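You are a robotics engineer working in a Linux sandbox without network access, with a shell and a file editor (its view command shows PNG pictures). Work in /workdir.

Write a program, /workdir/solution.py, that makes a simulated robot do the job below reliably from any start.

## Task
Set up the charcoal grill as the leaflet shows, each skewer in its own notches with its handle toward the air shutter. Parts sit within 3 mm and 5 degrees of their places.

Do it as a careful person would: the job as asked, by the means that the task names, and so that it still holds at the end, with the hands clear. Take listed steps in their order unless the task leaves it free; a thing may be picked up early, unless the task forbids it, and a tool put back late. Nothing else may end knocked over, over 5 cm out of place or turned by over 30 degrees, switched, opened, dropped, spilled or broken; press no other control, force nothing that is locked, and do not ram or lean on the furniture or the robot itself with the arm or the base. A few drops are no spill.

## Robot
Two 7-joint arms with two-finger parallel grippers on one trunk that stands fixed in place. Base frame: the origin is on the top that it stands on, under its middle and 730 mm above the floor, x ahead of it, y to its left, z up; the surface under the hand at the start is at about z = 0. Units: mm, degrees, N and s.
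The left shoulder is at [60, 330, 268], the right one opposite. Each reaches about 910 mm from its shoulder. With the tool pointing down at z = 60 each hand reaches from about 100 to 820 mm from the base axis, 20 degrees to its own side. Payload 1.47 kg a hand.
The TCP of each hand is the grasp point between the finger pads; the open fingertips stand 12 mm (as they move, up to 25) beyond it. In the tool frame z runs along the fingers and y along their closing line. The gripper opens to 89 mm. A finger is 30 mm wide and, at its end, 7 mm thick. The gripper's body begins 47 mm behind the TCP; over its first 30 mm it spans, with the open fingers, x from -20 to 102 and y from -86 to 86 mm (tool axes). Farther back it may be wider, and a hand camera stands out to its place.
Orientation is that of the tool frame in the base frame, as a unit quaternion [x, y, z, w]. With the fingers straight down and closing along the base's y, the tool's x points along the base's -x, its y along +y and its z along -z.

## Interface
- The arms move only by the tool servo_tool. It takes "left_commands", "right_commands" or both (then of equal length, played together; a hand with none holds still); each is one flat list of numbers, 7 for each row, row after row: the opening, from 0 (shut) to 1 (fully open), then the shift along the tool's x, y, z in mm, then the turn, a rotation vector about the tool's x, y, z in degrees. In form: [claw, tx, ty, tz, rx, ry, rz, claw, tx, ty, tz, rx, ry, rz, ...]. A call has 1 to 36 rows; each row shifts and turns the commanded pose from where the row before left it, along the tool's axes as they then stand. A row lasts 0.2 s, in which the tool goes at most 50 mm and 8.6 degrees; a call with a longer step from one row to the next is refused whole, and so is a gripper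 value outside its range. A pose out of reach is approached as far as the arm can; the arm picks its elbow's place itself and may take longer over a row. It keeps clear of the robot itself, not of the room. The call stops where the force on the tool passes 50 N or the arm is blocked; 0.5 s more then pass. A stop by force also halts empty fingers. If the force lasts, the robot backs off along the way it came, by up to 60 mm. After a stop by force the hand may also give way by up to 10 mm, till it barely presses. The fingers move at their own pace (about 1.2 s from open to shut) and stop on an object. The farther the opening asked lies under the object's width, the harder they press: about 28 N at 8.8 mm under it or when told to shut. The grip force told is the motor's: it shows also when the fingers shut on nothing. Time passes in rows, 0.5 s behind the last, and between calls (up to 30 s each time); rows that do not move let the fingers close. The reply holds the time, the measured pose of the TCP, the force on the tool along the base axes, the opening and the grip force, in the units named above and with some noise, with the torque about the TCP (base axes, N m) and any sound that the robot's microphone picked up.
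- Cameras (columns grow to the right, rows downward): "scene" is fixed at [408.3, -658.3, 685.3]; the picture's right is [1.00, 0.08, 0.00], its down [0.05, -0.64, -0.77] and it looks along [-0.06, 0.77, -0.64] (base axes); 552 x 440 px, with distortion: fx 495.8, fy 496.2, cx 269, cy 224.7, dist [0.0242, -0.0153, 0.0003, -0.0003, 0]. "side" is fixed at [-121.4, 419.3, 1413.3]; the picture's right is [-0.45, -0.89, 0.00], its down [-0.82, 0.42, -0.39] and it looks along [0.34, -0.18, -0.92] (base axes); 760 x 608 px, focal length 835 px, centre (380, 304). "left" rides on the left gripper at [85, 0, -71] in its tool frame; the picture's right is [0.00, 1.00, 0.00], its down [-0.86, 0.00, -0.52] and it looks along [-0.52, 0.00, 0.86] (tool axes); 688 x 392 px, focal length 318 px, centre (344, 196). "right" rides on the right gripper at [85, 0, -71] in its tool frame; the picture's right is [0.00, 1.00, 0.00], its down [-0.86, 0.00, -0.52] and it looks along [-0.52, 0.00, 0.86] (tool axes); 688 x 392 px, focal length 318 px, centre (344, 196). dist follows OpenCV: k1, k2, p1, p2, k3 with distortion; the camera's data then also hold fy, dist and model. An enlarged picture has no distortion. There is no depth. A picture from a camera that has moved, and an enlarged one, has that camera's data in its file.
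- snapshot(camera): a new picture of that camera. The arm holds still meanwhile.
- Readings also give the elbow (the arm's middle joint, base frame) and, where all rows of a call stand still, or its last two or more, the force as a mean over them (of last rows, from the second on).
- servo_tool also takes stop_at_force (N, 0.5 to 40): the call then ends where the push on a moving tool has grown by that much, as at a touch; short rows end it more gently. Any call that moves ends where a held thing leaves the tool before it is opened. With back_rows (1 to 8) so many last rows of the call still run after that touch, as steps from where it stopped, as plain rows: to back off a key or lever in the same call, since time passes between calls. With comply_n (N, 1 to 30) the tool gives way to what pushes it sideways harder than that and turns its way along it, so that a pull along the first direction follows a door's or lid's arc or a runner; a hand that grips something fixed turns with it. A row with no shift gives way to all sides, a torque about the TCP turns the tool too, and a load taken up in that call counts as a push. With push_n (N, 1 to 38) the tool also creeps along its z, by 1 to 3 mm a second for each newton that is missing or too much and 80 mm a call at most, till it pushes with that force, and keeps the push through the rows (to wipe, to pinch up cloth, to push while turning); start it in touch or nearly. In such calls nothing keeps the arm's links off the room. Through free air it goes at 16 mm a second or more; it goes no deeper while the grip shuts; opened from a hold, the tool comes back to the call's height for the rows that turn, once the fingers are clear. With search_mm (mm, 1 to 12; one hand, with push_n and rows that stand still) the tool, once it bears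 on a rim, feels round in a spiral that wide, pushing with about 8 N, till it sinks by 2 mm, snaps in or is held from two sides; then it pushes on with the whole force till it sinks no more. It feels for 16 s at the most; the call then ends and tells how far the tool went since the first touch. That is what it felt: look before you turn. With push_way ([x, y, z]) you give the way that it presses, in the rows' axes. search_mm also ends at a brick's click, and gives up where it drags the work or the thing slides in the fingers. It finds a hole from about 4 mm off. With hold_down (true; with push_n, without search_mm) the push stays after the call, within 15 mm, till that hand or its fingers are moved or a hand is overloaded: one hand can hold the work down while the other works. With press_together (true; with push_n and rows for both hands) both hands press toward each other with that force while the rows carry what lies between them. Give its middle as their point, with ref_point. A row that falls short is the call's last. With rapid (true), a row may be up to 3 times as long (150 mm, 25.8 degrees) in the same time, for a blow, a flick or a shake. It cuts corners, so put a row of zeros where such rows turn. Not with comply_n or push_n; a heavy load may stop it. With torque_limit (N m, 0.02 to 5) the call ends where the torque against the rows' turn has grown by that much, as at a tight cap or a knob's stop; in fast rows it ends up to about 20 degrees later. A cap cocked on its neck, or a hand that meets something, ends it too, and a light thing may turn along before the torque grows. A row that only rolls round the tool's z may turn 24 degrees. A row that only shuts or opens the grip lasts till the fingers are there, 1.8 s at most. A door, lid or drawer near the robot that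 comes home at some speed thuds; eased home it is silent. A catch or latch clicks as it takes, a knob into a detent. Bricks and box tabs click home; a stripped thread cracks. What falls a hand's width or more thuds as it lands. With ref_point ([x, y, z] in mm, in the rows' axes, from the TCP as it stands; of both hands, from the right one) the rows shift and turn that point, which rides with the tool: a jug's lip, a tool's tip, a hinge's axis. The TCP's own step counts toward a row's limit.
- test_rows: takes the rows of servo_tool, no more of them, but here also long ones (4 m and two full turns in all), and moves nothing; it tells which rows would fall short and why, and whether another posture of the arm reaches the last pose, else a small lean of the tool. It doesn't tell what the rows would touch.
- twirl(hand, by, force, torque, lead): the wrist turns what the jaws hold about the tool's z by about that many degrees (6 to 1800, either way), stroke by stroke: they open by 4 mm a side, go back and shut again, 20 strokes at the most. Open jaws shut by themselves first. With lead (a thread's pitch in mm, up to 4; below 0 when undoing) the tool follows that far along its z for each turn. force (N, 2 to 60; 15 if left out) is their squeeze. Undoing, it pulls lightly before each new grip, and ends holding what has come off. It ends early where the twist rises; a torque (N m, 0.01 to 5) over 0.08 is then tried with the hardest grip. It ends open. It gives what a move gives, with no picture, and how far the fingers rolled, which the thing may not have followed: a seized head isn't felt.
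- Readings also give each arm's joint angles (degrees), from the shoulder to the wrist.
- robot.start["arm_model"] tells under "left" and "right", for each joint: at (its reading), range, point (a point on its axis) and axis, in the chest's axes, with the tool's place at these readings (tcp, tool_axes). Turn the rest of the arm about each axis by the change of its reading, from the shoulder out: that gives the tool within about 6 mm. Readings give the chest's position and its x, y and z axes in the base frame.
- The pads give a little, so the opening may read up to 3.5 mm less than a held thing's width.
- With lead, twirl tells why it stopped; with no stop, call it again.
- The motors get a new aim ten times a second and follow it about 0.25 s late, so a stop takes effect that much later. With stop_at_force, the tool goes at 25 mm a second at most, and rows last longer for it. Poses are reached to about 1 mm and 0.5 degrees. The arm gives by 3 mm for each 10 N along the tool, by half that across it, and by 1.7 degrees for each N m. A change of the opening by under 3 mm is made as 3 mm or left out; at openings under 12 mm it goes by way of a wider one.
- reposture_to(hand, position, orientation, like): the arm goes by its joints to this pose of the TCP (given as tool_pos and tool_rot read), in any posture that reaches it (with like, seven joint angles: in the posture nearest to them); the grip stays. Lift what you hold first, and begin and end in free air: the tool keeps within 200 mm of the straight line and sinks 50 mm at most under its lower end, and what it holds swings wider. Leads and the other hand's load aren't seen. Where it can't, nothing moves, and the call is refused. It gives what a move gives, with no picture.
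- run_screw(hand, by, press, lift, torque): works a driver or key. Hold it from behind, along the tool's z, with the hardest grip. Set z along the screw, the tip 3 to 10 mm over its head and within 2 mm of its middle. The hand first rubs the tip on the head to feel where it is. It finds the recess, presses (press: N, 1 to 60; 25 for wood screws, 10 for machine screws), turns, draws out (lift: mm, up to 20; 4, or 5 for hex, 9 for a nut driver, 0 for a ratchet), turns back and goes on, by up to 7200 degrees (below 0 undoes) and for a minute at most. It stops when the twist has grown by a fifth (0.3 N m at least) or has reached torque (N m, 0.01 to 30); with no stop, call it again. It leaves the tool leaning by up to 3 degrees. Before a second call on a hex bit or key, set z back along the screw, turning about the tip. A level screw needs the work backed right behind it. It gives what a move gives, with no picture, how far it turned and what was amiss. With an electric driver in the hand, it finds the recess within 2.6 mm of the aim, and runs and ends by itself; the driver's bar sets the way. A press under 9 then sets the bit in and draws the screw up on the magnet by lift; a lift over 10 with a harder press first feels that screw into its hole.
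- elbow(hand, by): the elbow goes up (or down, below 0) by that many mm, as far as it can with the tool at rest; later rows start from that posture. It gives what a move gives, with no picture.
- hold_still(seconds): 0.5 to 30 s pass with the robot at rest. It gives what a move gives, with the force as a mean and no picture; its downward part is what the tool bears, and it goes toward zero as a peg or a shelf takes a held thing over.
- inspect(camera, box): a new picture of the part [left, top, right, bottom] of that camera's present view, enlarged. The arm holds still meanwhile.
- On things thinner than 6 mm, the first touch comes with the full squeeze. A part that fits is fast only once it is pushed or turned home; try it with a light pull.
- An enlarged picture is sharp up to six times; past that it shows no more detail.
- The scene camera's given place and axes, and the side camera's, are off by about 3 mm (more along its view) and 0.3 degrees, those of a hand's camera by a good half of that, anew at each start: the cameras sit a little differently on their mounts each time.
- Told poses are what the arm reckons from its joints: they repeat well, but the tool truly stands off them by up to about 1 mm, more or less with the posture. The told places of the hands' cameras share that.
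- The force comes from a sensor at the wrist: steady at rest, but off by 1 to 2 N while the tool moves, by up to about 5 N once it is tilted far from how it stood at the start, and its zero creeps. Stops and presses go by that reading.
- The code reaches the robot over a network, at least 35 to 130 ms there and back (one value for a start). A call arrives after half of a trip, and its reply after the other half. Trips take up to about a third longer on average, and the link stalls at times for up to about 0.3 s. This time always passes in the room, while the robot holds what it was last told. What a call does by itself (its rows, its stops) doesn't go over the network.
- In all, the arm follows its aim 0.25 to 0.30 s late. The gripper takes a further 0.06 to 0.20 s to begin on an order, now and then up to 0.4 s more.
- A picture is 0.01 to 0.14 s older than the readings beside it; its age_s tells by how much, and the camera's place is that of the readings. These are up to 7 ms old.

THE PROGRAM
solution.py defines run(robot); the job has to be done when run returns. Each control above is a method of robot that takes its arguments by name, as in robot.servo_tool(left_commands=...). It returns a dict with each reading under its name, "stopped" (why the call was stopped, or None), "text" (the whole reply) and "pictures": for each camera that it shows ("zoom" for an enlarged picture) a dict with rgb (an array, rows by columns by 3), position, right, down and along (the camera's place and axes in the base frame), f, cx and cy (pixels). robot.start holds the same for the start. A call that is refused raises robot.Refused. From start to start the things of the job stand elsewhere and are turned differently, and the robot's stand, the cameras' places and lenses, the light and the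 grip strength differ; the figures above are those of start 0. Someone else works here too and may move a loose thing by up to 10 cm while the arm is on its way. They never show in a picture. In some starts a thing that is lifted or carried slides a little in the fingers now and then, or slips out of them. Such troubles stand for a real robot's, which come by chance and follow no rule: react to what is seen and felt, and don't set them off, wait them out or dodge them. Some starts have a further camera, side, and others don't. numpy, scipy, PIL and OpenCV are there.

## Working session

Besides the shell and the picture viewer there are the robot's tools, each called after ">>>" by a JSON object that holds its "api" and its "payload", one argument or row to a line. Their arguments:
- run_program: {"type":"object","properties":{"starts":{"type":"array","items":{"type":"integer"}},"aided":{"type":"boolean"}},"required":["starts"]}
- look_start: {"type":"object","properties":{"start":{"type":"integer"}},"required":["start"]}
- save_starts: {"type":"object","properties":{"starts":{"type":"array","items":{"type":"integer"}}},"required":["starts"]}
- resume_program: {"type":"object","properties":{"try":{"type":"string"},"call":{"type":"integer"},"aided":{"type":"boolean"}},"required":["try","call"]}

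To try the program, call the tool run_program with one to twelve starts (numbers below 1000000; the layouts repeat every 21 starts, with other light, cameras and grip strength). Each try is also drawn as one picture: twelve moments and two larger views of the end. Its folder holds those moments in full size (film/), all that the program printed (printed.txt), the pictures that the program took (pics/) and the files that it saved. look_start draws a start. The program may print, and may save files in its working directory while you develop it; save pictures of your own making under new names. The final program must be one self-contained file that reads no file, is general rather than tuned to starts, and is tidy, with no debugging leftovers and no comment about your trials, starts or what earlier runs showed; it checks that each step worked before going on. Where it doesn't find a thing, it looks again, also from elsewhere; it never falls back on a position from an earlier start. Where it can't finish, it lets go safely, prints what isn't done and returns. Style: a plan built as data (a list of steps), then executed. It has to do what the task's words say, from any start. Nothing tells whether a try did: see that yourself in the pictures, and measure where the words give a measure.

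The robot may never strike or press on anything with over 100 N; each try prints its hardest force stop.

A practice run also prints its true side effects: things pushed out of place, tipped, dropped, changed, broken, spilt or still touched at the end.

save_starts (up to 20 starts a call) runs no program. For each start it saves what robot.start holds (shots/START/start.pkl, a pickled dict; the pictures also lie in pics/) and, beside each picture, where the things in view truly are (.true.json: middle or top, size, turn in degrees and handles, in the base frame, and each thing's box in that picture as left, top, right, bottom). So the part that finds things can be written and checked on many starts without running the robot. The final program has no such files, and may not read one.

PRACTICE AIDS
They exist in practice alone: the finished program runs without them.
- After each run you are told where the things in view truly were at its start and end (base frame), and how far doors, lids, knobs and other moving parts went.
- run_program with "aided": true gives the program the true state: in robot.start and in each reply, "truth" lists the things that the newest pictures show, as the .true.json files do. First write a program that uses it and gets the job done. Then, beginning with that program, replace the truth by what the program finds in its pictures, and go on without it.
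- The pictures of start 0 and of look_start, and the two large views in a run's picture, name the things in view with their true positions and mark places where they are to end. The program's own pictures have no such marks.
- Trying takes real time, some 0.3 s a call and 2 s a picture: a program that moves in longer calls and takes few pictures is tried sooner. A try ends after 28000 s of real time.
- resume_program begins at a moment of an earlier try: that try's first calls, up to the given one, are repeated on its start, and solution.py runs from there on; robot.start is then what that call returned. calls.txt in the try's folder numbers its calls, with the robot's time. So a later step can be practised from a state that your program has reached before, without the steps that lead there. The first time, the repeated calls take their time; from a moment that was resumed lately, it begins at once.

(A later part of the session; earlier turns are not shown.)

```bash
cd /workdir; cat src/f_body.py src/g_scene.py
```

```text
# ---------------------------------------------------------------- moving

# The arms travel above the low air, where a thing may have been moved to, and until the leaflet is found, above the far air.
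LOW_AIR = (AS_IS, np.array([box((130, 760), 900, (0, 135))]))
FAR_AIR = (AS_IS, np.array([box((480, 760), 900, (0, 280))]))
LIGHT = 0.6         # N; the least squeeze that holds anything


def surroundings(right, left):
    """The walls and the next table's things, for a table with its ends at these y."""
    return [(AS_IS, np.array([b])) for b in (box((760, 1000), 2000, (0, 1500)), box(1000, (left + 225, 2000), (0, 1500)),
                                             box((20, 1000), (right - 250, -2000), (0, 370)))]


class Trouble(Exception):
    """A try at a step went wrong; the step can be tried again."""
    tries = 1       # how many tries it uses up


class Lost(Trouble):
    tries = 4


class Hand:
    """One arm with its gripper and its camera."""

    def __init__(self, name, start):
        self.name, self.side = name, 1 if name == 'left' else -1
        self.arm = Arm(start['arm_model'][name], np.array(start['chest position']))
        self.mount, self.table_colour = CAMERA, None
        self.asked = FULL_OPENING
        self.load = self.grasp = self.grip = None       # the thing held, by which grasp, and its pose in the tool frame
        self.read(start)

    def read(self, reply):
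        self.tool = frame(reply[self.name + '_tool_pos'], *Rotation.from_quat(reply[self.name + '_tool_rot']).as_matrix().T)
        self.joints = np.array(reply[self.name + '_joint angles'])
        self.opening, self.squeeze = reply[self.name + '_grip_width'], reply[self.name + '_grip_force']
        self.force, self.moment = np.array(reply[self.name + '_ft_force']), np.array(reply[self.name + '_moment'])
        if self.load:
            self.load.pose = self.tool @ self.grip

    def pinches(self, grasp, squeeze):
        return grasp.width / 2 < self.opening < grasp.width + 3 and squeeze > LIGHT


class Body:
    """Moves the two arms clear of each other, the room and the things."""

    def __init__(self, robot):
        self.robot = robot
        self.hands = [Hand(name, robot.start) for name in ('left', 'right')]
        self.things = []
        self.walls = surroundings(-410, 490)
        self.keep_off = [LOW_AIR, FAR_AIR]

    def other(self, hand):
        return next(other for other in self.hands if other is not hand)

    def holder(self, thing):
        return next((hand for hand in self.hands if hand.load is thing), None)

    def send(self, control, **arguments):
        """Calls a control of the robot and takes in its readings. Returns why it was stopped, or None."""
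        reply = getattr(self.robot, control)(**arguments)
        for hand in self.hands:
            hand.read(reply)
        trace(self, control, arguments, reply)  #D
        return reply['stopped']

    def call(self, control, **arguments):
        """As send, and makes sure that no load has been lost."""
        stopped = self.send(control, **arguments)
        for hand in self.hands:
            doubtful = hand.load and (not hand.pinches(hand.grasp, hand.squeeze) or 'left the tool' in (stopped or ''))
            if doubtful and not hand.pinches(hand.grasp, 1.4 * self.mean_squeeze(hand)):
                thing, hand.load = hand.load, None
                thing.pose, thing.fallen = pose(thing.middle * [1, 1, 0]) @ thing.kind.rests[0], True
                raise Trouble(f'the {thing.name} slipped out of the fingers')
        return stopped

    def mean_squeeze(self, hand):
        readings = []
        while len(readings) < 2 or len(readings) < 5 and max(readings) < 5:
            self.send('hold_still', seconds=0.5)
            readings.append(hand.squeeze)
        note('squeeze', readings, hand.opening)  #D
        return np.mean(readings)

    def gaps(self, hand, joints, opening, other_joints=None, ignoring=(), avoiding=()):
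        """For each posture, how far the gripper with its load and the arm are from the things, and both from the other arm."""
        other = self.other(hand)
        obstacles = [TABLE, TRUNK, other.arm.column, *self.walls, *avoiding,
                     *solids(thing for thing in self.things if thing is not hand.load and thing not in ignoring)]
        points, radii = hand_points(round(opening))
        if hand.load and hand.load not in ignoring:
            carried = apply(hand.grip, hand.load.kind.shape.points)
            points, radii = np.vstack([points, carried]), np.r_[radii, np.zeros(len(carried))]
        tools, balls, sizes = hand.arm.link_spheres(joints)
        other_tool, other_balls, _ = other.arm.link_spheres(other.joints if other_joints is None else other_joints)
        obstacles.append((other_tool[0], np.array([box((-60, 110), 88, (-150, 25))])))
        points = apply(tools, points)
        return np.array([clearance(obstacles + [hand.arm.column], points, radii), clearance(obstacles, balls, sizes),
                         np.minimum(ball_gaps(points[:, ::5], 10, other_balls[0], sizes), ball_gaps(balls, sizes, other_balls[0], sizes))])

    def room(self, hand, joints):
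        """For each posture on a journey, the least distance from everything."""
        return self.gaps(hand, joints, hand.opening, avoiding=self.keep_off).min(0)

    def route(self, hand, goal):
        """The postures of the shortest free way that is found to the goal posture, or None."""
        @lru_cache(None)
        def free(a, b):
            steps = np.linspace(a, b, int(np.abs(np.subtract(b, a)).max() / 3) + 2)
            gaps = self.room(hand, steps)
            ramp = np.arange(len(steps)) * 2
            return (gaps >= np.minimum(np.minimum(gaps[0] + ramp, gaps[-1] + ramp[::-1]) - 2.5, 18)).all()

        def higher(joints):
            tool = hand.arm.forward(joints)[0][0]
            postures, strains = hand.arm.solve([raised(tool, by) for by in (70, 150, 250)], joints)
            folded = [np.r_[joints[0], lean, 0, bend, 0, 180 - lean - bend, joints[6]] for lean, bend in FOLDED]
            return [tuple(q) for q in (joints, *postures[strains < np.inf], *folded)]

        if self.gaps(hand, goal, hand.opening).min() < -3:
            return None
        if free(tuple(hand.joints), tuple(goal)):
            return [goal]
        starts, ends = higher(hand.joints), higher(goal)
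        ways = [(starts[0], a, b, ends[0]) for a in starts for b in ends]
        ways += [(starts[0], tuple(np.add(a, b) / 2), ends[0]) for a, b in zip(starts[:0:-1], ends[:0:-1])]
        for way in sorted(ways, key=lambda way: norm(np.diff(way, axis=0) * EFFORT, axis=1).sum()):
            if all(self.room(hand, q)[0] > 18 for q in way[1:-1] if q not in (way[0], way[-1])) and all(map(free, way, way[1:])):
                return [np.array(b) for a, b in zip(way, way[1:]) if a != b]
        return None

    def travel(self, hand, goal, joints=None):
        """Takes the tool to a pose by way of free air, in the given posture or the usual one."""
        if joints is None:
            joints, strain = (values[0] for values in hand.arm.solve(goal))
            if strain == np.inf:
                raise Trouble(f'the {hand.name} arm does not reach there')
        way = self.route(hand, joints)
        if way is None:
            raise Trouble(f'the {hand.name} arm has no free way')
        stations = []
        for a, b in zip([hand.joints, *way], way):
            stations += list(np.linspace(a, b, int(np.abs((b - a) * EFFORT).max() / 60) + 2)[1:])
        for station in stations:
            T = goal if station is stations[-1] else hand.arm.forward(station)[0][0]
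            try:
                stopped = self.call('reposture_to', hand=hand.name, position=T[:3, 3].tolist(), like=station.tolist(),
                                    orientation=Rotation.from_matrix(T[:3, :3]).as_quat().tolist())
            except self.robot.Refused as e:
                note('refused', e)  #D
                stopped = self.follow(hand, [*hand.arm.forward(np.linspace(hand.joints, station, 8)[1:-1])[0], T])
            if stopped:
                raise Trouble(f'the {hand.name} arm was stopped on its way: {stopped}')

    def follow(self, hand, poses, step=20.0, **options):
        """Moves the tool along straight lines through the poses, step mm a row. Returns why it was stopped, or None."""
        rows = []
        before = hand.tool  #D
        for A, B in zip([hand.tool, *poses], poses):
            whole = offset(A, B)
            count = max(1, math.ceil(max(norm(whole[:3]) / step, norm(whole[3:]) / 6)))
            between = [A @ nudge(whole * i / count) for i in range(count + 1)]
            rows += [[hand.asked / FULL_OPENING, *offset(a, b)] for a, b in zip(between, between[1:])]
        for first in range(0, len(rows), 36):
            stopped = self.call('servo_tool', **{hand.name + '_commands': np.ravel(rows[first:first + 36]).tolist()}, **options)
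            landed(hand, before, poses[-1], stopped, options)  #D
            if stopped:
                return stopped
        return None

    def move(self, hand, goal, step=20.0, **options):
        """Moves the tool straight through what should be free air."""
        stopped = self.follow(hand, [goal], step, **options)
        if stopped:
            raise Trouble(f'the {hand.name} arm was stopped: {stopped}')
        error = offset(hand.tool, goal)
        if norm(error[:3]) > 4 or norm(error[3:]) > 3:
            raise Trouble(f'the {hand.name} arm falls short')

    def adjust(self, hand, goal):
        """Takes out what is left of the arm's own error."""
        for _ in range(4):
            error = offset(hand.tool, goal)
            if norm(error[:3]) > 0.7 or norm(error[3:]) > 0.3:
                self.move(hand, goal)

    def feel_down(self, hand):
        """Presses the load lightly down and feels round until it sinks in."""
        self.call('servo_tool', **{hand.name + '_commands': [hand.asked / FULL_OPENING, 0, 0, 0, 0, 0, 0] * 3},
                  push_n=4, search_mm=3, push_way=(-hand.tool[2, :3]).tolist())

    def set_fingers(self, hand, opening):
        hand.asked = opening
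        self.call('servo_tool', **{hand.name + '_commands': [opening / FULL_OPENING, 0, 0, 0, 0, 0, 0]})

    def parking(self, hand):
        """The posture in which an arm is out of the other one's way and sight."""
        postures = np.array([(hand.arm.sense * hand.side * turn, lean, 0, bend, 0, 180 - lean - bend, hand.joints[6])
                             for turn, lean, bend in PARKED])
        room = clearance(self.walls, apply(hand.arm.forward(postures)[0], hand_points(FULL_OPENING)[0]))
        return postures[np.argmax(np.minimum(room, 30))]

    def park(self, hand):
        joints = self.parking(hand)
        if np.abs(joints - hand.joints).max() > 10:
            self.travel(hand, hand.arm.forward(joints)[0][0], joints)

    def reach(self, hand, goals, costs):
        """Takes the tool to the one of the goals that costs least, with the way there. Tells whether it could."""
        joints, strains = hand.arm.solve(goals)
        totals = costs + strains + norm((joints - hand.joints) * EFFORT, axis=1) / 80
        for i in np.argsort(totals)[:25]:
            if totals[i] < np.inf and self.room(hand, joints[i])[0] > 18 and self.route(hand, joints[i]):
                self.travel(hand, goals[i], joints[i])
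                return True
        return False


# ---------------------------------------------------------------- keeping track of the things

SURE = 0.14         # a fit with less sureness than this is not trusted
FAINT = 0.07        # with less than this, a thing is not where it was expected
STATIONS = ((420, -60, 180), (420, 240, 180), (400, 530, 180), (240, 560, 0), (250, 130, 0))    # x, y to the own side, heading


class Eyes:
    """Finds the things with the hand cameras and keeps their poses up to date."""

    def __init__(self, body):
        self.body, self.things = body, body.things
        self.low = self.high = None     # the corners of the table
        self.random = np.random.default_rng(0)

    def others(self, thing):
        return [other for other in self.things if other.pose is not thing.pose]

    def picture(self, hand):
        self.body.call('hold_still', seconds=0.7)
        picture = Picture(self.body.robot.snapshot(camera=hand.name)['pictures'][hand.name], hand.tool, hand.opening, hand.mount)
        if hand.table_colour is not None:
            picture.balance(hand.table_colour)
        keep(self, hand, picture)  #D
        return picture

    def overview(self, hand):
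        """Pictures of the hand's side of the table from high above. The first ones also calibrate its camera."""
        self.body.park(self.body.other(hand))
        pictures = []
        for x, y, toward in STATIONS:
            spot = np.array([x, y * hand.side, 0.0])
            goals = [view(spot + z * Z + out * X, spot, toward + turn) for z in (520, 470) for out in (0, 70) for turn in (0, 30, -30)]
            if self.body.reach(hand, goals, np.arange(len(goals)) / 2):
                pictures.append(self.picture(hand))
        if hand.table_colour is None:
            hand.table_colour = table_colour(pictures)
            for picture in pictures:
                picture.balance(hand.table_colour)
            hand.mount = camera_mount(pictures)
            for picture in pictures:
                picture.mount = hand.mount
        return pictures

    def survey(self, wanted):
        """Finds all the things, given as (name, kind, the kind of thing that it may lie on)."""
        pictures = [picture for hand in self.body.hands for picture in self.overview(hand)]
        right, left = table_ends(pictures)
        self.low, self.high = np.array([20, right + 10]), np.array([705, left - 10])
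        self.body.walls = surroundings(right, left)
        unsure = []
        for name, kind, support in wanted:
            found = find(kind, pictures, self.low, self.high, self.things, [thing for thing in self.things if thing.kind is support])
            T, sureness = found[0] if found else (pose((400, 0, -100)), 0)
            self.things.append(Thing(name, kind, T))
            unsure += self.things[-1:] * (sureness < SURE)
            report(self.things[-1], sureness)  #D
        for thing in unsure:
            with suppress(Trouble):
                self.locate(thing)
        self.body.keep_off = [LOW_AIR]

    def look(self, hand, point, distance, besides=()):
        """Two pictures of a point, from directions unlike each other and those of the pictures besides."""
        self.body.park(self.body.other(hand))
        towards = np.repeat(range(0, 360, 30), 2)
        ways = np.array([(pose(z=toward) @ pose(y=-lean))[:3, 2] for toward, lean in zip(towards, itertools.cycle((15, 35)))])
        goals = [view(point + distance * way, point + 0.12 * distance * pose(z=toward)[:3, 0], toward) for way, toward in zip(ways, towards)]
        tall = [thing for thing in self.things if thing.kind.tall and norm(thing.middle - point) > 60]
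        around = point + 50 * np.array([X, -X, Y, -Y, Z / 5])
        hidden = np.array([sum(hidden_by(boxes, apply(inv(T), around), apply(inv(T), point + distance * way)).sum()
                               for T, boxes in solids(tall)) for way in ways], float)
        pictures = []
        for _ in range(2):
            alike = sum(np.maximum(ways @ unit(picture.pose[:3, 3] - point) - 0.75, 0) for picture in [*besides, *pictures])
            if self.body.reach(hand, goals, hidden + 40 * alike + self.random.uniform(0, 1.5, len(goals))):
                pictures.append(self.picture(hand))
        return pictures

    def shift(self, thing, T):
        """Gives a thing its new pose; what lies in the grill goes with the grill."""
        for other in self.others(thing):
            if thing.kind is GRILL and other.seated:
                other.pose = T @ inv(thing.pose) @ other.pose
        thing.pose = T

    def check(self, thing, pictures, doubt=2.0):
        """Fits a thing about where it is thought to be. Returns its pose, the sureness and how much of it shows."""
        kind = thing.kind
        rest = min(kind.rests + kind.spills, key=lambda rest: norm(rest[2, :3] - thing.pose[2, :3]))
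        spread = (doubt, doubt, doubt / 2 if kind.grasps else 0.6, *wobble(kind, rest, thing.fallen and len(pictures) > 1), doubt / 2)
        return measure(kind.shape, thing.pose, pictures, spread, self.others(thing), thing.pose @ inv(rest) @ pose(rest[2, 3] * Z))

    def sightings(self, thing, pictures, within):
        """Where the pictures may show a thing, up to so far from where it was, with the sureness; the best first."""
        others, reach = self.others(thing), within + thing.kind.radius
        low, high = np.maximum(thing.middle[:2] - reach, self.low), np.minimum(thing.middle[:2] + reach, self.high)
        options = [self.check(thing, pictures)[:2]]
        if (high - low > 20).all():
            options += find(thing.kind, pictures, low, high, others, others if thing.kind.grasps else (), thing.fallen)
        return sorted(options, key=lambda option: -option[1])

    def seek(self, thing, pictures, within, least=SURE):
        """Where the pictures show a thing best, and how surely. If that is sure enough, the thing is given this pose."""
        T, sureness = self.sightings(thing, pictures, within)[0] if pictures else (thing.pose, 0)
        if sureness > least:
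            self.shift(thing, T)
        report(replace(thing, pose=T), sureness)  #D
        return T, sureness

    def review(self, pictures):
        """Checks the things that the pictures show well, and finds again those that have been moved."""
        for thing in self.things:
            near = [picture for picture in pictures if picture.overlooks(thing.middle)]
            if near and not thing.seated and not self.body.holder(thing):
                T, sureness, share = self.check(thing, near)
                if share > 0.6 and sureness > SURE:
                    self.shift(thing, T)
                elif share > 0.6 and sureness < 1.3 * FAINT:
                    self.seek(thing, near, 110, max(SURE, 2 * sureness))

    def nearest_hand(self, point):
        free = [hand for hand in self.body.hands if not hand.load]
        return min(free, key=lambda hand: abs(norm(point[:2] - hand.arm.shoulder[:2]) - 380))

    def locate(self, thing):
        """Looks at a thing from near by; where it is gone, from higher up, and then at every likely spot of the table."""
        last, glimpses = thing.pose, []

        def shows(distance, within):
            pictures = self.look(self.nearest_hand(thing.middle), thing.middle, distance)
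            T, sureness = self.seek(thing, pictures, within)
            glimpses.extend([(sureness, T)] * (distance < 300))
            if sureness > SURE:
                self.review(pictures)
            return sureness > SURE

        if shows(290, 40):
            return
        thing.fallen = bool(thing.kind.grasps)
        if shows(400, 150) and shows(290, 20):
            return
        pictures = [picture for hand in self.body.hands if not hand.load for picture in self.overview(hand)]
        self.review(pictures)
        tried = []
        for T, _ in self.sightings(thing, pictures, 2000):
            if len(tried) < 4 and all(norm(T[:3, 3] - point) > 50 for point in tried):
                tried.append(T[:3, 3])
                self.shift(thing, T)
                if shows(290, 40):
                    return
        sureness, T = max(glimpses, key=lambda glimpse: glimpse[0])
        self.shift(thing, T if sureness > 1.3 * FAINT else last)
        if sureness <= 1.3 * FAINT:
            raise Lost(f'the {thing.name} is not to be seen')
```

```bash
cd /workdir; cat src/a_geometry.py src/c_arm.py src/c_things.py
```

```text
import copy
import itertools
import math
from collections import Counter
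from contextlib import suppress
from dataclasses import dataclass, replace
from functools import cached_property, lru_cache

import cv2
import numpy as np
from numpy.linalg import inv, norm
from scipy.spatial.transform import Rotation


# ---------------------------------------------------------------- geometry (mm, degrees; poses are 4 x 4)

def unit(v):
    v = np.asarray(v, float)
    return v / np.maximum(norm(v, axis=-1, keepdims=True), 1e-9)


def pose(at=(0, 0, 0), x=0.0, y=0.0, z=0.0):
    """The pose at a point, turned about the fixed x, y and z axes in that order."""
    T = np.eye(4)
    T[:3, :3] = Rotation.from_euler('xyz', [x, y, z], degrees=True).as_matrix()
    T[:3, 3] = at
    return T


X, Y, Z = np.eye(3)
AS_IS, HALF_TURN = pose(), pose(z=180)


def frame(at, *axes):
    """The pose at a point whose axes are nearest to the three given ones."""
    u, _, vt = np.linalg.svd(np.column_stack(axes))
    T = np.eye(4)
    T[:3, :3], T[:3, 3] = u @ vt, at
    return T


def nudge(step):
    """The pose made of a shift and a rotation vector in degrees."""
    T = np.eye(4)
    T[:3, :3], T[:3, 3] = Rotation.from_rotvec(step[3:], degrees=True).as_matrix(), step[:3]
    return T


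def offset(A, B):
    """The shift and rotation vector that lead from A to B, in A's axes."""
    D = inv(A) @ B
    return np.r_[D[:3, 3], Rotation.from_matrix(D[:3, :3]).as_rotvec(degrees=True)]


def raised(T, by):
    return pose((0, 0, by)) @ T


def apply(T, points):
    return np.asarray(points, float) @ np.swapaxes(T[..., :3, :3], -1, -2) + (T[:3, 3] if T.ndim == 2 else T[:, None, :3, 3])


def heading(v):
    return math.degrees(math.atan2(v[1], v[0]))


def box(x, y, z, bevel=0.0):
    """A box from its three ranges; a single number is a range to both sides of zero."""
    ranges = np.array([(-r, r) if np.isscalar(r) else sorted(r) for r in (x, y, z)], float)
    return np.r_[ranges.mean(1), np.ptp(ranges, axis=1) / 2, bevel]


def mirrored(b, axes):
    """A box together with its mirror images along the named axes."""
    signs = itertools.product(*[(1, -1) if a in axes else (1,) for a in 'xyz'])
    return [np.r_[b[:3] * s, b[3:]] for s in signs]


def distance_to(boxes, points):
    """Signed distance from each point to the nearest of the boxes."""
    q = np.abs(points[..., None, :] - boxes[:, :3]) - boxes[:, 3:6]
    return (norm(np.maximum(q, 0), axis=-1) + np.minimum(q.max(-1), 0)).min(-1)


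def hidden_by(boxes, points, eye, grow=0.0):
    """Which of the points the boxes hide from the eye."""
    ray = (eye - points)[:, None, :]
    ray = np.where(np.abs(ray) < 1e-6, 1e-6, ray)
    middle, half = (boxes[:, :3] - points[:, None, :]) / ray, (boxes[:, 3:6] + grow) / np.abs(ray)
    return (np.maximum((middle - half).max(-1), 0) < np.minimum((middle + half).min(-1), 1)).any(-1)


def surface_points(boxes, spacing):
    points = []
    for b in boxes:
        grid = np.stack(np.meshgrid(*[np.linspace(-1, 1, int(2 * h / spacing) + 2) for h in b[3:6]]), -1).reshape(-1, 3)
        points.append(b[:3] + b[3:6] * grid[np.abs(grid).max(1) > 0.999])
    return np.vstack(points)


def clearance(obstacles, points, radii=0.0, enough=40.0):
    """For each row of points, how far they all stay from the obstacles, each a pose and its boxes."""
    radii = np.broadcast_to(radii, points.shape[:2])
    middles = points.mean(1)
    spans = (norm(points - middles[:, None], axis=-1) + radii).max(1)
    least = np.full(len(points), enough)
    for T, boxes in obstacles:
        low, high = (boxes[:, :3] - boxes[:, 3:6]).min(0), (boxes[:, :3] + boxes[:, 3:6]).max(0)
        bounds, back = np.r_[(low + high) / 2, (high - low) / 2][None], inv(T)
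        rows = np.flatnonzero(distance_to(bounds, apply(back, middles)) - spans < least)
        if len(rows):
            local = apply(back, points[rows])
            gaps = distance_to(bounds, local) - radii[rows]
            near = gaps < least[rows, None]
            gaps[near] = distance_to(boxes, local[near]) - radii[rows][near]
            least[rows] = np.minimum(least[rows], gaps.min(1))
    return least


def ball_gaps(points, radii, balls, sizes):
    """For each row of points, how far they all stay from the balls."""
    return ((norm(points[:, :, None] - balls, axis=-1) - sizes).min(2) - radii).min(1)


# ---------------------------------------------------------------- the robot's body

DOWN = pose(y=180)
CAMERA = frame([85, 0, -71], [0, 1, 0], [-.856, 0, -.517], [-.517, 0, .856])
FULL_OPENING = 88.8
FOLDED = ((-30, 130), (-50, 140), (-10, 110), (-40, 110))       # shoulder and elbow angles that hold the hand high
PARKED = ((105, 30, 55), (120, 25, 70), (105, 0, 85), (100, -25, 115), (50, -25, 115), (35, -30, 120))    # outward turn first
EFFORT = np.array([1, 1.5, 1, 1.5, 0.7, 0.7, 0.4])              # how much a degree of each joint counts
TABLE = (np.eye(4), np.array([box(2000, 2000, (-200, 0))]))
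TRUNK = (np.eye(4), np.array([box((-120, 55), 55, (0, 125)), box((-300, 30), 30, (0, 1200))]))


def fingertip(opening):
    """How far the fingertips stand beyond the TCP; they swing on 55 mm links."""
    return math.sqrt(55 ** 2 - (opening / 2 - 8.9) ** 2) - 30


def finger_boxes(opening):
    half, tip = opening / 2, fingertip(opening)
    return np.array(mirrored(box(15.5, (half, half + 7), (tip - 41, tip)), 'y')
                    + mirrored(box(12, (half, half + 14), (tip - 41, tip - 11)), 'y')
                    + mirrored(box(14, (max(half - 8, 3), half + 24), (-47, tip - 41)), 'y'))


def finger_shape():
    """The edges of the open fingers, in tool axes."""
    rows = []
    for side in (Y, -Y):
        for start, end, normals in (((15.5, 51.8, 2), (15.5, 51.8, 8), (X, side)), ((15.5, 46.8, 9.45), (15.5, 49.9, 9.45), (X, Z)),
                                    ((-11, 44.4, 9.85), (11, 44.4, 9.85), (-side, Z)), ((7, 59.1, -19), (7, 59.1, -3), (X, side)),
                                    ((-14.15, 44.4, -22), (-14.15, 44.4, 6), (-side, -X))):
            rows.append(edge(start * (X + side + Z), end * (X + side + Z), normals, spacing=0.8))
    return Shape(('rubber', [box(2, 2, 2)], *rows))


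@lru_cache(None)
def hand_points(opening):
    """Points over the gripper, in tool axes, with the room that each one needs."""
    elbow = 52 + 0.4 * opening
    body = mirrored(box(7, (40, elbow), (-80, -36 - 0.28 * opening)), 'y') + [
        box(27, 53, (-100, -46)), box(38, 53, (-150, -100)), box((-58, -30), 24, (-123, -84))]
    camera = apply(CAMERA, surface_points([box(15, 15, (-29, 0))], 15))
    fingers, rest = surface_points(finger_boxes(opening), 11), np.vstack([surface_points(body, 24), camera])
    return np.vstack([fingers, rest]), np.r_[np.zeros(len(fingers)), np.full(len(rest), 5.0)]


class Arm:
    """Kinematics of one arm, for many postures at once."""

    def __init__(self, model, chest):
        self.reading = np.array(model['at'])
        self.low, self.high = np.array(model['range']).T
        self.points, self.axes = np.array(model['point']) + chest, unit(model['axis'])
        self.tool = frame(np.array(model['tcp']) + chest, *model['tool_axes'])
        self.shoulder, self.sense = self.points[0], np.sign(self.axes[0, 2])
        self.column = (pose(self.shoulder * [1, 1, 0]), np.array([box(64, 48, (0, 330)), box(48, 64, (0, 330))]))

    def forward(self, joints):
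        """The tool's poses, and a point and the direction of every joint's axis."""
        turns = np.radians(np.atleast_2d(joints) - self.reading)[..., None, None]
        T = np.tile(np.eye(4), (len(turns), 1, 1))
        points, axes = [], []
        for i, (point, axis) in enumerate(zip(self.points, self.axes)):
            K, R = np.cross(np.eye(3), axis), T[:, :3, :3].copy()
            points.append(R @ point + T[:, :3, 3])
            axes.append(R @ axis)
            T[:, :3, :3] = R @ (np.eye(3) + np.sin(turns[:, i]) * K + (1 - np.cos(turns[:, i])) * (K @ K))
            T[:, :3, 3] = points[-1] - T[:, :3, :3] @ point
        return T @ self.tool, np.stack(points, 1), np.stack(axes, 1)

    def solve(self, goals, near=None):
        """Joint angles for the goals, with the elbow up, and the strain of each posture (inf: out of reach)."""
        goals = np.reshape(goals, (-1, 4, 4))
        if near is None:
            wrist = goals[:, :3, 3] - 247 * goals[:, :3, 2] - self.shoulder
            q = np.tile([0., -20, 0, 120, 0, 80, 0], (len(goals), 1))
            q[:, 0] = self.sense * np.degrees(np.arctan2(wrist[:, 1], wrist[:, 0]))
            D = np.swapaxes(self.forward(q)[0][:, :3, :3], 1, 2) @ goals[:, :3, :3]
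            q[:, 6] = self.sense * np.degrees(np.arctan2(D[:, 1, 0] - D[:, 0, 1], D[:, 0, 0] + D[:, 1, 1]))
        else:
            q = np.array(np.broadcast_to(near, (len(goals), 7)))
        for i in range(30):
            T, points, axes = self.forward(q)
            turn = Rotation.from_matrix(goals[:, :3, :3] @ np.swapaxes(T[:, :3, :3], 1, 2)).as_rotvec()
            error = np.hstack([goals[:, :3, 3] - T[:, :3, 3], 250 * turn])[..., None]
            Jt = np.radians(np.concatenate([np.cross(axes, T[:, None, :3, 3] - points), 250 * axes], 2))
            J = np.swapaxes(Jt, 1, 2)
            inverse = Jt @ inv(J @ Jt + 0.03 * np.eye(6))
            wish = (-q * [0, 0, 0.6, 0, 0, 0, 0] + 2 * (np.clip(q, self.low + 8, self.high - 8) - q) * [1, 1, 1, 1, 1, 1, 0])
            wish = wish[..., None] * (i < 25)
            step = (inverse @ (error - J @ wish) + wish)[..., 0]
            q += step / np.maximum(1, np.abs(step).max(1, keepdims=True) / 25)
            q[:, :6] = np.clip(q[:, :6], self.low[:6], self.high[:6])
        if near is None:
            q[:, 6] = (q[:, 6] + 180) % 360 - 180
        spare = np.minimum(q - self.low, self.high - q)
        strain = ((np.maximum([30, 20, 30, 12, 30, 30, 35] - spare, 0) / [20, 12, 20, 8, 20, 20, 20]) ** 2).sum(1)
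        strain += (np.maximum(50 - q[:, 3], 0) / 15) ** 2 + (np.maximum(25 - q[:, 5], 0) / 20) ** 2
        strain += (q[:, 2] / 60) ** 2 + (q[:, 4] / 90) ** 2
        reached = (norm(error[..., 0], axis=1) < 0.5) & (spare.min(1) > 1.5) & (spare[:, 6] > 10) & (q[:, 3] > 30)
        return q, np.where(reached, strain, np.inf)

    def link_spheres(self, joints):
        """The tool's poses, and balls that cover the arm from the upper arm to the gripper."""
        T, points, axes = self.forward(joints)
        shoulder, elbow, wrist = points[:, 1], points[:, 3], points[:, 5]
        forearm = axes[:, 4] * np.sign(((wrist - elbow) * axes[:, 4]).sum(1, keepdims=True))
        balls = [((shoulder + elbow) / 2, 100), (elbow, 110)]
        balls += [(wrist - back * forearm, radius) for back, radius in ((0, 75), (70, 80), (140, 85), (210, 75), (280, 80))]
        balls += [(T[:, :3, 3] - back * T[:, :3, 2], 52) for back in (170, 215, 260)]
        return T, np.stack([b[0] for b in balls], 1), np.array([b[1] for b in balls], float)


def view(eye, target, toward):
    """The tool's pose that looks from eye at target, with the fingers on the side of the heading toward."""
    along = unit(np.subtract(target, eye))
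    right = unit(np.cross(pose(z=toward)[:3, 0], along))
    return frame(eye, right, np.cross(along, right), along) @ inv(CAMERA)


# ---------------------------------------------------------------- the things of the job

def front_panel(x0, x1, z0, z1):
    """The edges of a label or an opening on the grill's front wall."""
    corners = np.array([(x0, -67.8, z0), (x1, -67.8, z0), (x1, -67.8, z1), (x0, -67.8, z1)])
    return np.vstack([edge(corners[i - 1], corners[i], (-Y, out)) for i, out in enumerate((-X, -Z, X, Z))])


def grill_shape():
    walls = mirrored(box(135, (49.4, 67.5), (14, 112.2), 1.5), 'y') + mirrored(box((116.8, 135), 52, (14, 112.2), 1.5), 'x')
    ledges = mirrored(box((102.7, 119), 52, (35, 66), 1.5), 'x')
    brackets = [b for x, y in (((108, 126), (51, 55.1)), ((108, 126), (62, 66.1)), ((126, 131.5), (51, 66.1)))
                for b in mirrored(box(x, y, (112.2, 122.6), 1), 'xy')]
    guides = mirrored(box((23.8, 37.1), (-76.2, -72.5), (14, 62), 1), 'x') + mirrored(box((32.8, 37.1), (-72.5, -67.5), (14, 62), 1), 'x')
    return Shape(('clay', walls + ledges + [box(119, 52, (14, 35))]), ('umber', [box(150, (-90, 82), (3, 14), 1.5)]),
                 ('steel', brackets + guides), ('iron', [], front_panel(-21, 21, 37.8, 59.2)),
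                 ('white', [], front_panel(58, 118, 41.3, 92.3), front_panel(-118, -58, 41.3, 92.3)))


def grate_shape():
    slits = [edge(np.array([x + 2.6 * side, y0, 6]), np.array([x + 2.6 * side, y1, 6]), (Z, -side * X), spacing=15)
             for x in np.linspace(-106.8, 106.8, 20) for side in (1, -1) for y0, y1 in ((-40, -22), (-10, 10), (22, 40))
             if abs(x) > 10]
    return Shape(('iron', [box(114.8, 47.4, (0, 6), 0.8), box(7, 8, (6, 32), 1)] + mirrored(box(109, (16, 20), (6, 11), 0.8), 'y')),
                 ('iron', [], *slits))


def rail_shape():
    notch = ((6.4, 24), (2.6, 20), (2.6, 16), (-2.6, 16), (-2.6, 20), (-6.4, 24))
    corners = [(-125, 0), (125, 0), (125, 24), *((at + x, z) for at in (65, 0, -65) for x, z in notch), (-125, 24)]
    teeth = mirrored(box((5, 60), 3, (16, 24), 0.4), 'x') + mirrored(box((70, 125), 3, (16, 24), 0.4), 'x')
    return Shape(('steel', teeth + [box(125, 3, (0, 16), 0.4)], prism(corners, (-3, 3), 0.4)))


def charcoal_shape():
    turns = np.radians(np.arange(22.5, 360, 45))
    return Shape(('coal', [box(13, 42, 13, 9)], prism(14.07 * np.c_[np.cos(turns), np.sin(turns)], (-42.2, 42.2), 3)),
                 bulk=[box(8, 40.5, 8)])


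def skewer_shape(food, middles, radius, half_length, *between):
    pieces = [box(radius, (y - half_length, y + half_length), radius, min(radius, half_length) - 0.3) for y in middles]
    return Shape((food, pieces), ('bamboo', [box(1.7, (-100, 72), 1.7, 0.6)]), *between, bulk=[box(6, 40, 6)])


def leaflet_shape():
    """The leaflet's board; only its lower part is looked for."""
    foot, rise = 210 * X, 180 * Y
    edges = edge(-foot, foot, (Z, -Y)), edge(foot, foot + rise, (Z, X)), edge(-foot, rise - foot, (Z, -X))
    return Shape(('white', [box(210, (0, 180), (-3, 0))], *edges), bulk=[box(209.5, (30, 300), (-58, -0.5))])


def slotted_shape(length, height, floor, lands):
    width = lands[-1][1]
    return Shape(('wood', [box(length, y, (floor, height), 0.8) for y in lands] + [box(length, width, (0, floor), 0.8)]),
                 bulk=[box(length - 1, width - 1, (-30, 1))])


@dataclass(eq=False)
class Grasp:
    tool: np.ndarray                # the tool's pose in the thing's frame
    width: float                    # of the thing between the fingers
    cost: float
    shut: float = 0.0               # the opening that is asked to hold it
    successors: tuple = ()          # the grasps by which the other hand has to take it over

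    @property
    def opening(self):
        return self.width + 11


def grasps(tips, closings, width, cost=0.0, rolls=(0,), tilts=(0, 15, -15, 30, -30), **more):
    """Grasps from above with the fingertips at a point, tilted about the closing line without reaching deeper."""
    return [Grasp(frame(tips + 14 * math.sin(math.radians(abs(tilt))) * Z, np.cross(Z, closing), closing, -Z)
                  @ pose(x=roll, y=tilt) @ pose(-fingertip(width) * Z), width, cost + (tilt / 25) ** 2, **more)
            for closing in closings for roll in rolls for tilt in tilts]


def when_lying(rest, holds):
    """Grasps that were laid out over a thing lying as rest, in the thing's own frame."""
    return [replace(grasp, tool=inv(rest) @ grasp.tool) for grasp in holds]


@dataclass(eq=False)
class Kind:
    shape: Shape
    rests: tuple = (AS_IS,)         # how it may lie on a flat surface
    twins: tuple = (AS_IS,)         # poses in which it looks and works the same
    wobble: tuple = (0.1, 0.1)      # likely tilt about x and y of that surface, degrees
    levels: tuple = ()              # heights at which other things may lie on it
    grasps: tuple = ()
    spills: tuple = ()              # how else it may lie after a fall

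    @property
    def sides(self):
        return self.rests[:1] + self.spills

    @property
    def tall(self):
        return np.ptp(self.shape.points, axis=0).min() > 45

    @property
    def radius(self):
        return norm(self.shape.points, axis=1).max()


@dataclass(eq=False)
class Thing:
    name: str
    kind: Kind
    pose: np.ndarray                # where it was last seen
    seated: bool = False            # it has been put into the grill
    fallen: bool = False            # it may lie on any side, and on anything

    @property
    def middle(self):
        return apply(self.pose, self.kind.shape.faces.mean(0))


def solids(things):
    """The things as obstacles and screens."""
    return [(thing.pose, thing.kind.shape.cores) for thing in things]


def skewer_kind(shape, holds):
    return Kind(shape, tuple(pose((0, 0, 13), x=tilt) for tilt in (0, 10, -10)), wobble=(3, 0.01), grasps=holds)


def stick_grasps():
    """A firm skewer is held by its bare stick: best by the handle, with the camera over the food."""
    holds = grasps((0, -82, -6), [X], 3.4) + grasps((0, -92, -6), [X], 3.4, 2)
    for y in (-85, -66, 64):
        holds += grasps((0, y, -6), [X, -X], 3.4, ASIDE) + grasps((0, y, -4), [X, -X], 3.4, ASIDE + 2, (25, -25))
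    return holds


def soft_grasps():
    """Soft meat is crushed wherever the skewer is pinched hard, so two balls are held with about 1 N."""
    return [g for y in (-15, 15) for z, cost, rolls in ((-7, 0, [0]), (-6, ASIDE, [12, -12]), (-3, ASIDE + 2, [22, -22]))
            for g in grasps((0, y, z), [X, -X], 25, cost, rolls, shut=23)]


def shutter_kind():
    """The shutter is held by its side edges: best from behind and so high up that its foot can enter the guides.

    One that lies on its back is taken by its knob and passed to the other hand."""
    knob_down, knob_up = pose((0, 44, 1.4), x=72.8), pose((0, -46, 1.5), x=-90)
    behind = tuple(Grasp(frame(corner, -Y, -X, -Z) @ pose(y=lean) @ pose((15.5, 0, -fingertip(64))), 64, ((lean - 50) / 12) ** 2)
                   for lean, corner in ((42, (0, -3, 68)), (50, (0, -5.5, 66)), (58, (0, -9, 65))))
    holds = [*behind, *when_lying(knob_up, grasps((0, 35, 12), [X, -X], 14, tilts=(0,), successors=behind)),
             *when_lying(knob_up, grasps((0, 35, 10), [X, -X, Y, -Y], 14, ASIDE))]
    for y, z, cost, rolls in ((-36, 10, 0, [0]), (-15, 5, 0, [0]), (5, 3.5, 0, [0]), (22, 3, 2, [0]), (-25, 11, 3, [10, -10])):
        holds += when_lying(knob_down, grasps((0, y, z), [X, -X], 64, ASIDE + cost, rolls))
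    return Kind(Shape(('polished', [box(32, 1.5, (0, 92), 0.4)]), ('meat', [box(7, (-24.5, -1.5), (74, 88), 1.5)])),
                (knob_down,), wobble=(1, 1), grasps=holds, spills=(knob_up,))


def rail_kind():
    """A rail is held by its faces. One that lies flat is taken by its edges and passed to the other hand."""
    flat = pose((0, -12, 3), x=-90)
    holds = [g for x in (0, 30, -30) for g in grasps((x, 0, 12), [Y, -Y], 6, abs(x) / 20)]
    for z, cost in ((1.3, 0), (2.5, 6), (3.7, 12)):
        for way in (1, -1):
            successors = tuple(grasps((-45 * way, 0, 10), [way * Y], 6, tilts=(0, -15)))
            holds += when_lying(flat, grasps((42 * way, 0, z), [-way * Y], 24, cost, tilts=(0,), successors=successors))
        for x in (0, 30, -30, 85, -85):
            holds += when_lying(flat, grasps((x, 0, z), [Y, -Y], 24, ASIDE + cost + abs(x) / 10, tilts=(0,)))
    return Kind(rail_shape(), twins=BOTH_WAYS, wobble=(0.5, 0.2), grasps=holds, spills=(flat,))


ASIDE = 20      # the cost of a grasp that serves only to lay a thing out in the open
BOTH_WAYS = (AS_IS, HALF_TURN)
GRILL = Kind(grill_shape())
LEAFLET = Kind(leaflet_shape(), (pose((0, 0, 5), x=60),))
HOLDER = Kind(slotted_shape(125, 17, 8, ((-45, -27.6), (-20.4, 20.4), (27.6, 45))), twins=BOTH_WAYS, levels=(8.5,))
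STAND = Kind(slotted_shape(40, 40, 10, ((-35, -2.3), (2.3, 35))), twins=BOTH_WAYS)
PLATE = Kind(Shape(('white', [box(105, 70, (0, 9), 2)]), bulk=[box(102, 67, (-30, 1))]), twins=BOTH_WAYS, levels=(8.5,))
SHUTTER = shutter_kind()
GRATE = Kind(grate_shape(), twins=BOTH_WAYS, wobble=(0.5, 0.3),
             grasps=grasps((0, 0, 13), [X, -X], 14) + grasps((0, 0, 15), [Y, -Y], 16, cost=0.5))
CHARCOAL = Kind(charcoal_shape(), (pose((0, 0, 13)),), BOTH_WAYS, (1, 0.01), grasps=grasps((0, 0, -5), [X, -X], 26))
RAIL = rail_kind()
LEEK = ('leek', mirrored(box(11, (10.5, 24.5), 7, 6.5), 'y'), np.zeros((0, 13)))
CHICKEN = skewer_kind(skewer_shape('chicken', (-35.2, 0, 35.2), 13.1, 10.6, LEEK), stick_grasps())
PEPPER = skewer_kind(skewer_shape('pepper', (-33.8, -11.3, 11.3, 33.8), 13, 11.5), stick_grasps())
MEATBALL = skewer_kind(skewer_shape('meat', (-30.2, 0, 30.2), 12.3, 14.2), soft_grasps())
```

```bash
cd /workdir; ls runs | tail -8; cat runs/031*/log.txt | cut -c1-220 | head -80; cat dev/hooks.py; cat dev/build.py; cat dev/res.py; cat /tmp/tl.py
```

```text
027_start12
028_start12
029_start11
030_start11
030_start12
030_start16
030_start9
031_start11
[89 179s] seen air shutter [488.2 124.4   1.7] -165.2 up [-0.01 -1.    0.  ] 0.28
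[89 179s] choose air shutter left 1 0 cost 4.2 pick [3.3 3.3] put [ 0.8 10. ]
[92 187s] from above [-0.46 -0.07  0.34 -0.11  0.05 -0.17]
[96 195s] before grasp [ 0.05 -0.05 -0.14  0.07  0.04 -0.15] 0.34
[101 201s] at grasp [-0.53 -0.86  0.06  0.08 -0.   -0.01]
[104 205s] squeeze [21.2, 20.7] 14.0
[107 208s] in hand [-0.54  0.45  0.34] 0.4 0.41 [ 0.  -0.3 -0.8]
[108 211s] meeting [314.84 -11.07 211.85] 155.0 0 2.0
[118 227s] to take [-0.26  1.   -0.17 -0.1   0.12  0.11] 0.22
[121 231s] to take [ 0.05  1.65 -0.09 -1.36  0.04  0.03] 0.22
[125 239s] squeeze [20.5, 20.6] 64.0
[134 254s] in hand [-2.71 -1.48  6.32] 0.16 0.19 [-0.6 -0.2 -1.3]
[134 254s] grill [-0.5   1.36 -0.12  0.02 -0.   -0.02] 0.23
[137 260s] in hand [-2.71 -1.47  6.32] 0.2 0.23 [-0.7 -0.1 -1.2]
[137 260s] grill [-0.1  -0.14 -0.17  0.04 -0.    0.04] 0.28
[138 262s] entry [-0.04  0.16  0.24 -0.02 -0.12 -0.07] [-0.6 -0.2 -1.2] [ 0.02 -0.03  0.01]
[139 263s] lowered [ 0.26  0.26 20.44 -0.02 -0.07  0.03] [-0.5 -0.1  0.5] [-0.06 -0.04  0.  ]
[140 265s] lowered [ 0.26  0.26 20.34 -0.02 -0.07  0.03] [-0.6 -0.1  0.7] [-0.05 -0.07  0.01]
[141 273s] STOPPED servo_tool stopped in row 3 (right hand): it sank and bears again, or is held from two sides; the commanded pose is now the measured one
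[141 273s] felt [ 4.5  -5.48 -7.63 -0.04 -1.25  0.19] [ 1.   0.2 -0.3] [-0.02 -0.06  0.07]
[158 304s] PLACED air shutter into its guides [ 2.16 -6.31  2.16 83.48 -0.15  0.01] 0.24 1.0
[166 322s] PLACED air shutter into its guides [ 1.95 -6.23  2.25 83.82 -0.19  0.14] 0.24 1.0
[172 337s] seen air shutter [348.3 241.   16.6] 92.1 up [0.   0.99 0.12] 0.24
[172 337s] choose air shutter left 0 0 cost inf pick [ 0.4 10. ] put [inf 0.8]
[172 337s] stage left 1 [558.   166.11   1.4 ] 1.64
[176 345s] from above [-0.31 -0.25  0.38  0.08 -0.02 -0.  ]
[180 353s] before grasp [ 0.12 -0.42  0.23 -0.05 -0.01  0.01] 0.27
[182 357s] at grasp [-0.14  0.09  0.88 -0.05 -0.02  0.02]
[185 360s] squeeze [20.9, 20.6] 64.0
[188 364s] in hand [ 0.38  0.52 -0.14] 0.34 0.35 [-0.4 -0.3 -0.9]
[195 381s] laid [ 0.61  0.89 -0.01  0.02 -0.29 -0.08]
[204 395s] seen air shutter [558.1 166.    1.3] 29.8 up [-0.    0.95  0.31] 0.44
[204 395s] choose air shutter right 0 0 cost 1.2 pick [0.  0.1] put [inf 0.8]
[217 419s] from above [ 0.5   0.42 -0.23  0.43  0.05  0.06]
[221 427s] before grasp [-0.01  0.23 -0.21  0.13 -0.03  0.15] 0.22
[226 434s] at grasp [ 0.33  0.76 -0.67 -0.31 -0.07  0.17]
[229 438s] squeeze [20.3, 19.9] 64.0
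[232 441s] in hand [-0.1  -0.31  0.06] 0.11 0.11 [ 0.   0.1 -1.9]
[237 449s] in hand [-0.22 -0.44  0.11] 0.16 0.2 [-0.5  0.2 -1.5]
[237 449s] grill [-0.49  1.32 -0.14  0.03 -0.    0.04] 0.27
[240 455s] in hand [-0.17 -0.41  0.01] 0.16 0.19 [-0.4  0.2 -1.4]
[240 455s] grill [-0.12 -0.19 -0.29  0.08  0.   -0.04] 0.3
[245 460s] entry [-0.54 -0.2  -0.93 -0.19  0.07 -0.08] [-0.3  0.  -1.5] [-0.02 -0.05 -0.01]
[246 464s] lowered [-0.07 -0.52 -1.12  0.16 -0.31  0.56] [-0.4  0.1 -1.5] [-0.04 -0.02 -0.03]
[262 492s] PLACED air shutter into its guides [-0.15 -0.41  0.05  0.9  -0.12 -0.06] 0.18 1.0
[262 492s] cpu 24.57


import pickle, time, traceback, sys
np.set_printoptions(precision=2, suppress=True, linewidth=220)
DEBUG = None
LOG = open('log.txt', 'w'); KEPT = []; STATE = dict(clock=0, truth={}, calls=0, cpu=time.process_time())
def note(*a):
    print(f"[{STATE['calls']} {STATE['clock']:.0f}s]", *[round(float(x), 2) if isinstance(x, (float, np.floating)) else x for x in a], file=LOG, flush=True)
def trace(body, control, arguments, reply):
    STATE['clock'] = reply['clock']; STATE['calls'] += 1
    if reply['stopped'] and 'stop_at_force' not in arguments: note('STOPPED', control, reply['stopped'])
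    with open('replies.txt', 'a') as f: print(STATE['calls'], control, {k: (len(v) // 7, np.round(v[:7], 2).tolist()) if 'commands' in k else v for k, v in arguments.items() if k not in ('like', 'position', 'orientation')}, reply['text'].replace('\n', ' | '), file=f)
def keep(eyes, hand, picture):
    STATE['calls'] += 1
    with open('kept.pkl', 'ab') as f:
        pickle.dump(dict(call=STATE['calls'], hand=hand.name, tool=picture.tool, opening=hand.opening, mount=hand.mount, table=hand.table_colour, joints=[h.joints for h in eyes.body.hands],
                         load=hand.load and eyes.things.index(hand.load), bounds=(eyes.low,eyes.high), walls=eyes.body.walls, things=[(t.name, t.pose, t.seated) for t in eyes.things]), f)
def landed(hand, before, goal, stopped, options):
    with open('landed.pkl', 'ab') as f: pickle.dump((STATE['calls'], hand.name, before, goal, hand.tool, stopped, options), f)
def report(thing, sureness):
    note('seen', thing.name, thing.pose[:3, 3].round(1), round(heading(thing.pose[:, 0]), 1), 'up', thing.pose[2, :3], sureness)
_run = run
def run(robot):
    try: _run(robot)
    except Exception:
        print(traceback.format_exc()[-700:]); note(traceback.format_exc())
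    note('cpu', time.process_time() - STATE['cpu'])
import sys,re
parts=['a_geometry','b_shapes','c_arm','c_things','d_vision','d_search','f_body','g_scene','h_job']
s=''.join(open(f'/workdir/src/{p}.py').read() for p in parts)
if 'final' in sys.argv:
    s=''.join(l for l in s.splitlines(True) if not l.rstrip().endswith('#D'))
else:
    s+=open('/workdir/dev/hooks.py').read()
    for a in sys.argv[1:]: s+='\n'+open(a).read()
compile(s,'solution.py','exec'); open('/workdir/solution.py','w').write(s); print(len(s.splitlines()),'lines')
"""res.py RUN CALL TAIL : dev solution that restores the state kept at CALL and runs go(job) of TAIL"""
import sys,pickle,base64,subprocess,re
run,call,tail=sys.argv[1],int(sys.argv[2]),sys.argv[3]
f=open(f'/workdir/runs/{run}/kept.pkl','rb'); K=[]
while True:
    try: K.append(pickle.load(f))
    except EOFError: break
e=[k for k in K if k['call']<=call][-1]; print('call',e['call'])
st=pickle.load(open(f"/workdir/shots/{int(run.split('start')[1])%21}/start.pkl",'rb'))
e['arm_model']=st['arm_model']; e['cal']={k['hand']:(k['mount'],k['table']) for k in K if k['table'] is not None}
blob=base64.b64encode(pickle.dumps(e)).decode()
open('/tmp/tail.py','w').write(f'''
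import base64
E=pickle.loads(base64.b64decode("{blob}"))
def _run(robot):
    class R:
        start={{**robot.hold_still(seconds=0.5),'arm_model':E['arm_model']}}
        def __getattr__(s,n): return getattr(robot,n)
    job=Job(R()); b=job.body; KIND={{n:k for n,k,*_ in SCENE}}; STATE['calls']=E['call']+1; STATE['base']=E['call']
    job.things+=[Thing(t[0],KIND[t[0]],*t[1:]) for t in E['things']]
    job.eyes.low,job.eyes.high=E.get('bounds',(np.array([20,-500]),np.array([730,790]))); b.keep_off=[LOW_AIR]; b.walls=surroundings(job.eyes.low[1]-10,job.eyes.high[1]+10)
    for h in b.hands:
        h.mount,h.table_colour=E['cal'][h.name]
        if h.name==E['hand'] and E['load'] is not None:
            h.load=job.things[E['load']]; h.grip=inv(h.tool)@h.load.pose; h.asked=0
            h.grasp=min(h.load.kind.grasps,key=lambda g:norm(offset(inv(g.tool),h.grip)))
    go(job,next(h for h in b.hands if h.name==E['hand']))
'''+open(tail).read())
subprocess.run(['python3','/workdir/dev/build.py','/tmp/tail.py'])
def go(job,hand):
    hand.load=None; t=job.things[-1]; t.fallen=True; t.pose=pose((503,153,0))@t.kind.rests[0]
    job.body.walls=surroundings(job.eyes.low[1]-10,job.eyes.high[1]+10); job.eyes.high[0]=705
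    job.clear_hands(); job.carry_out(PLAN[:1])
```

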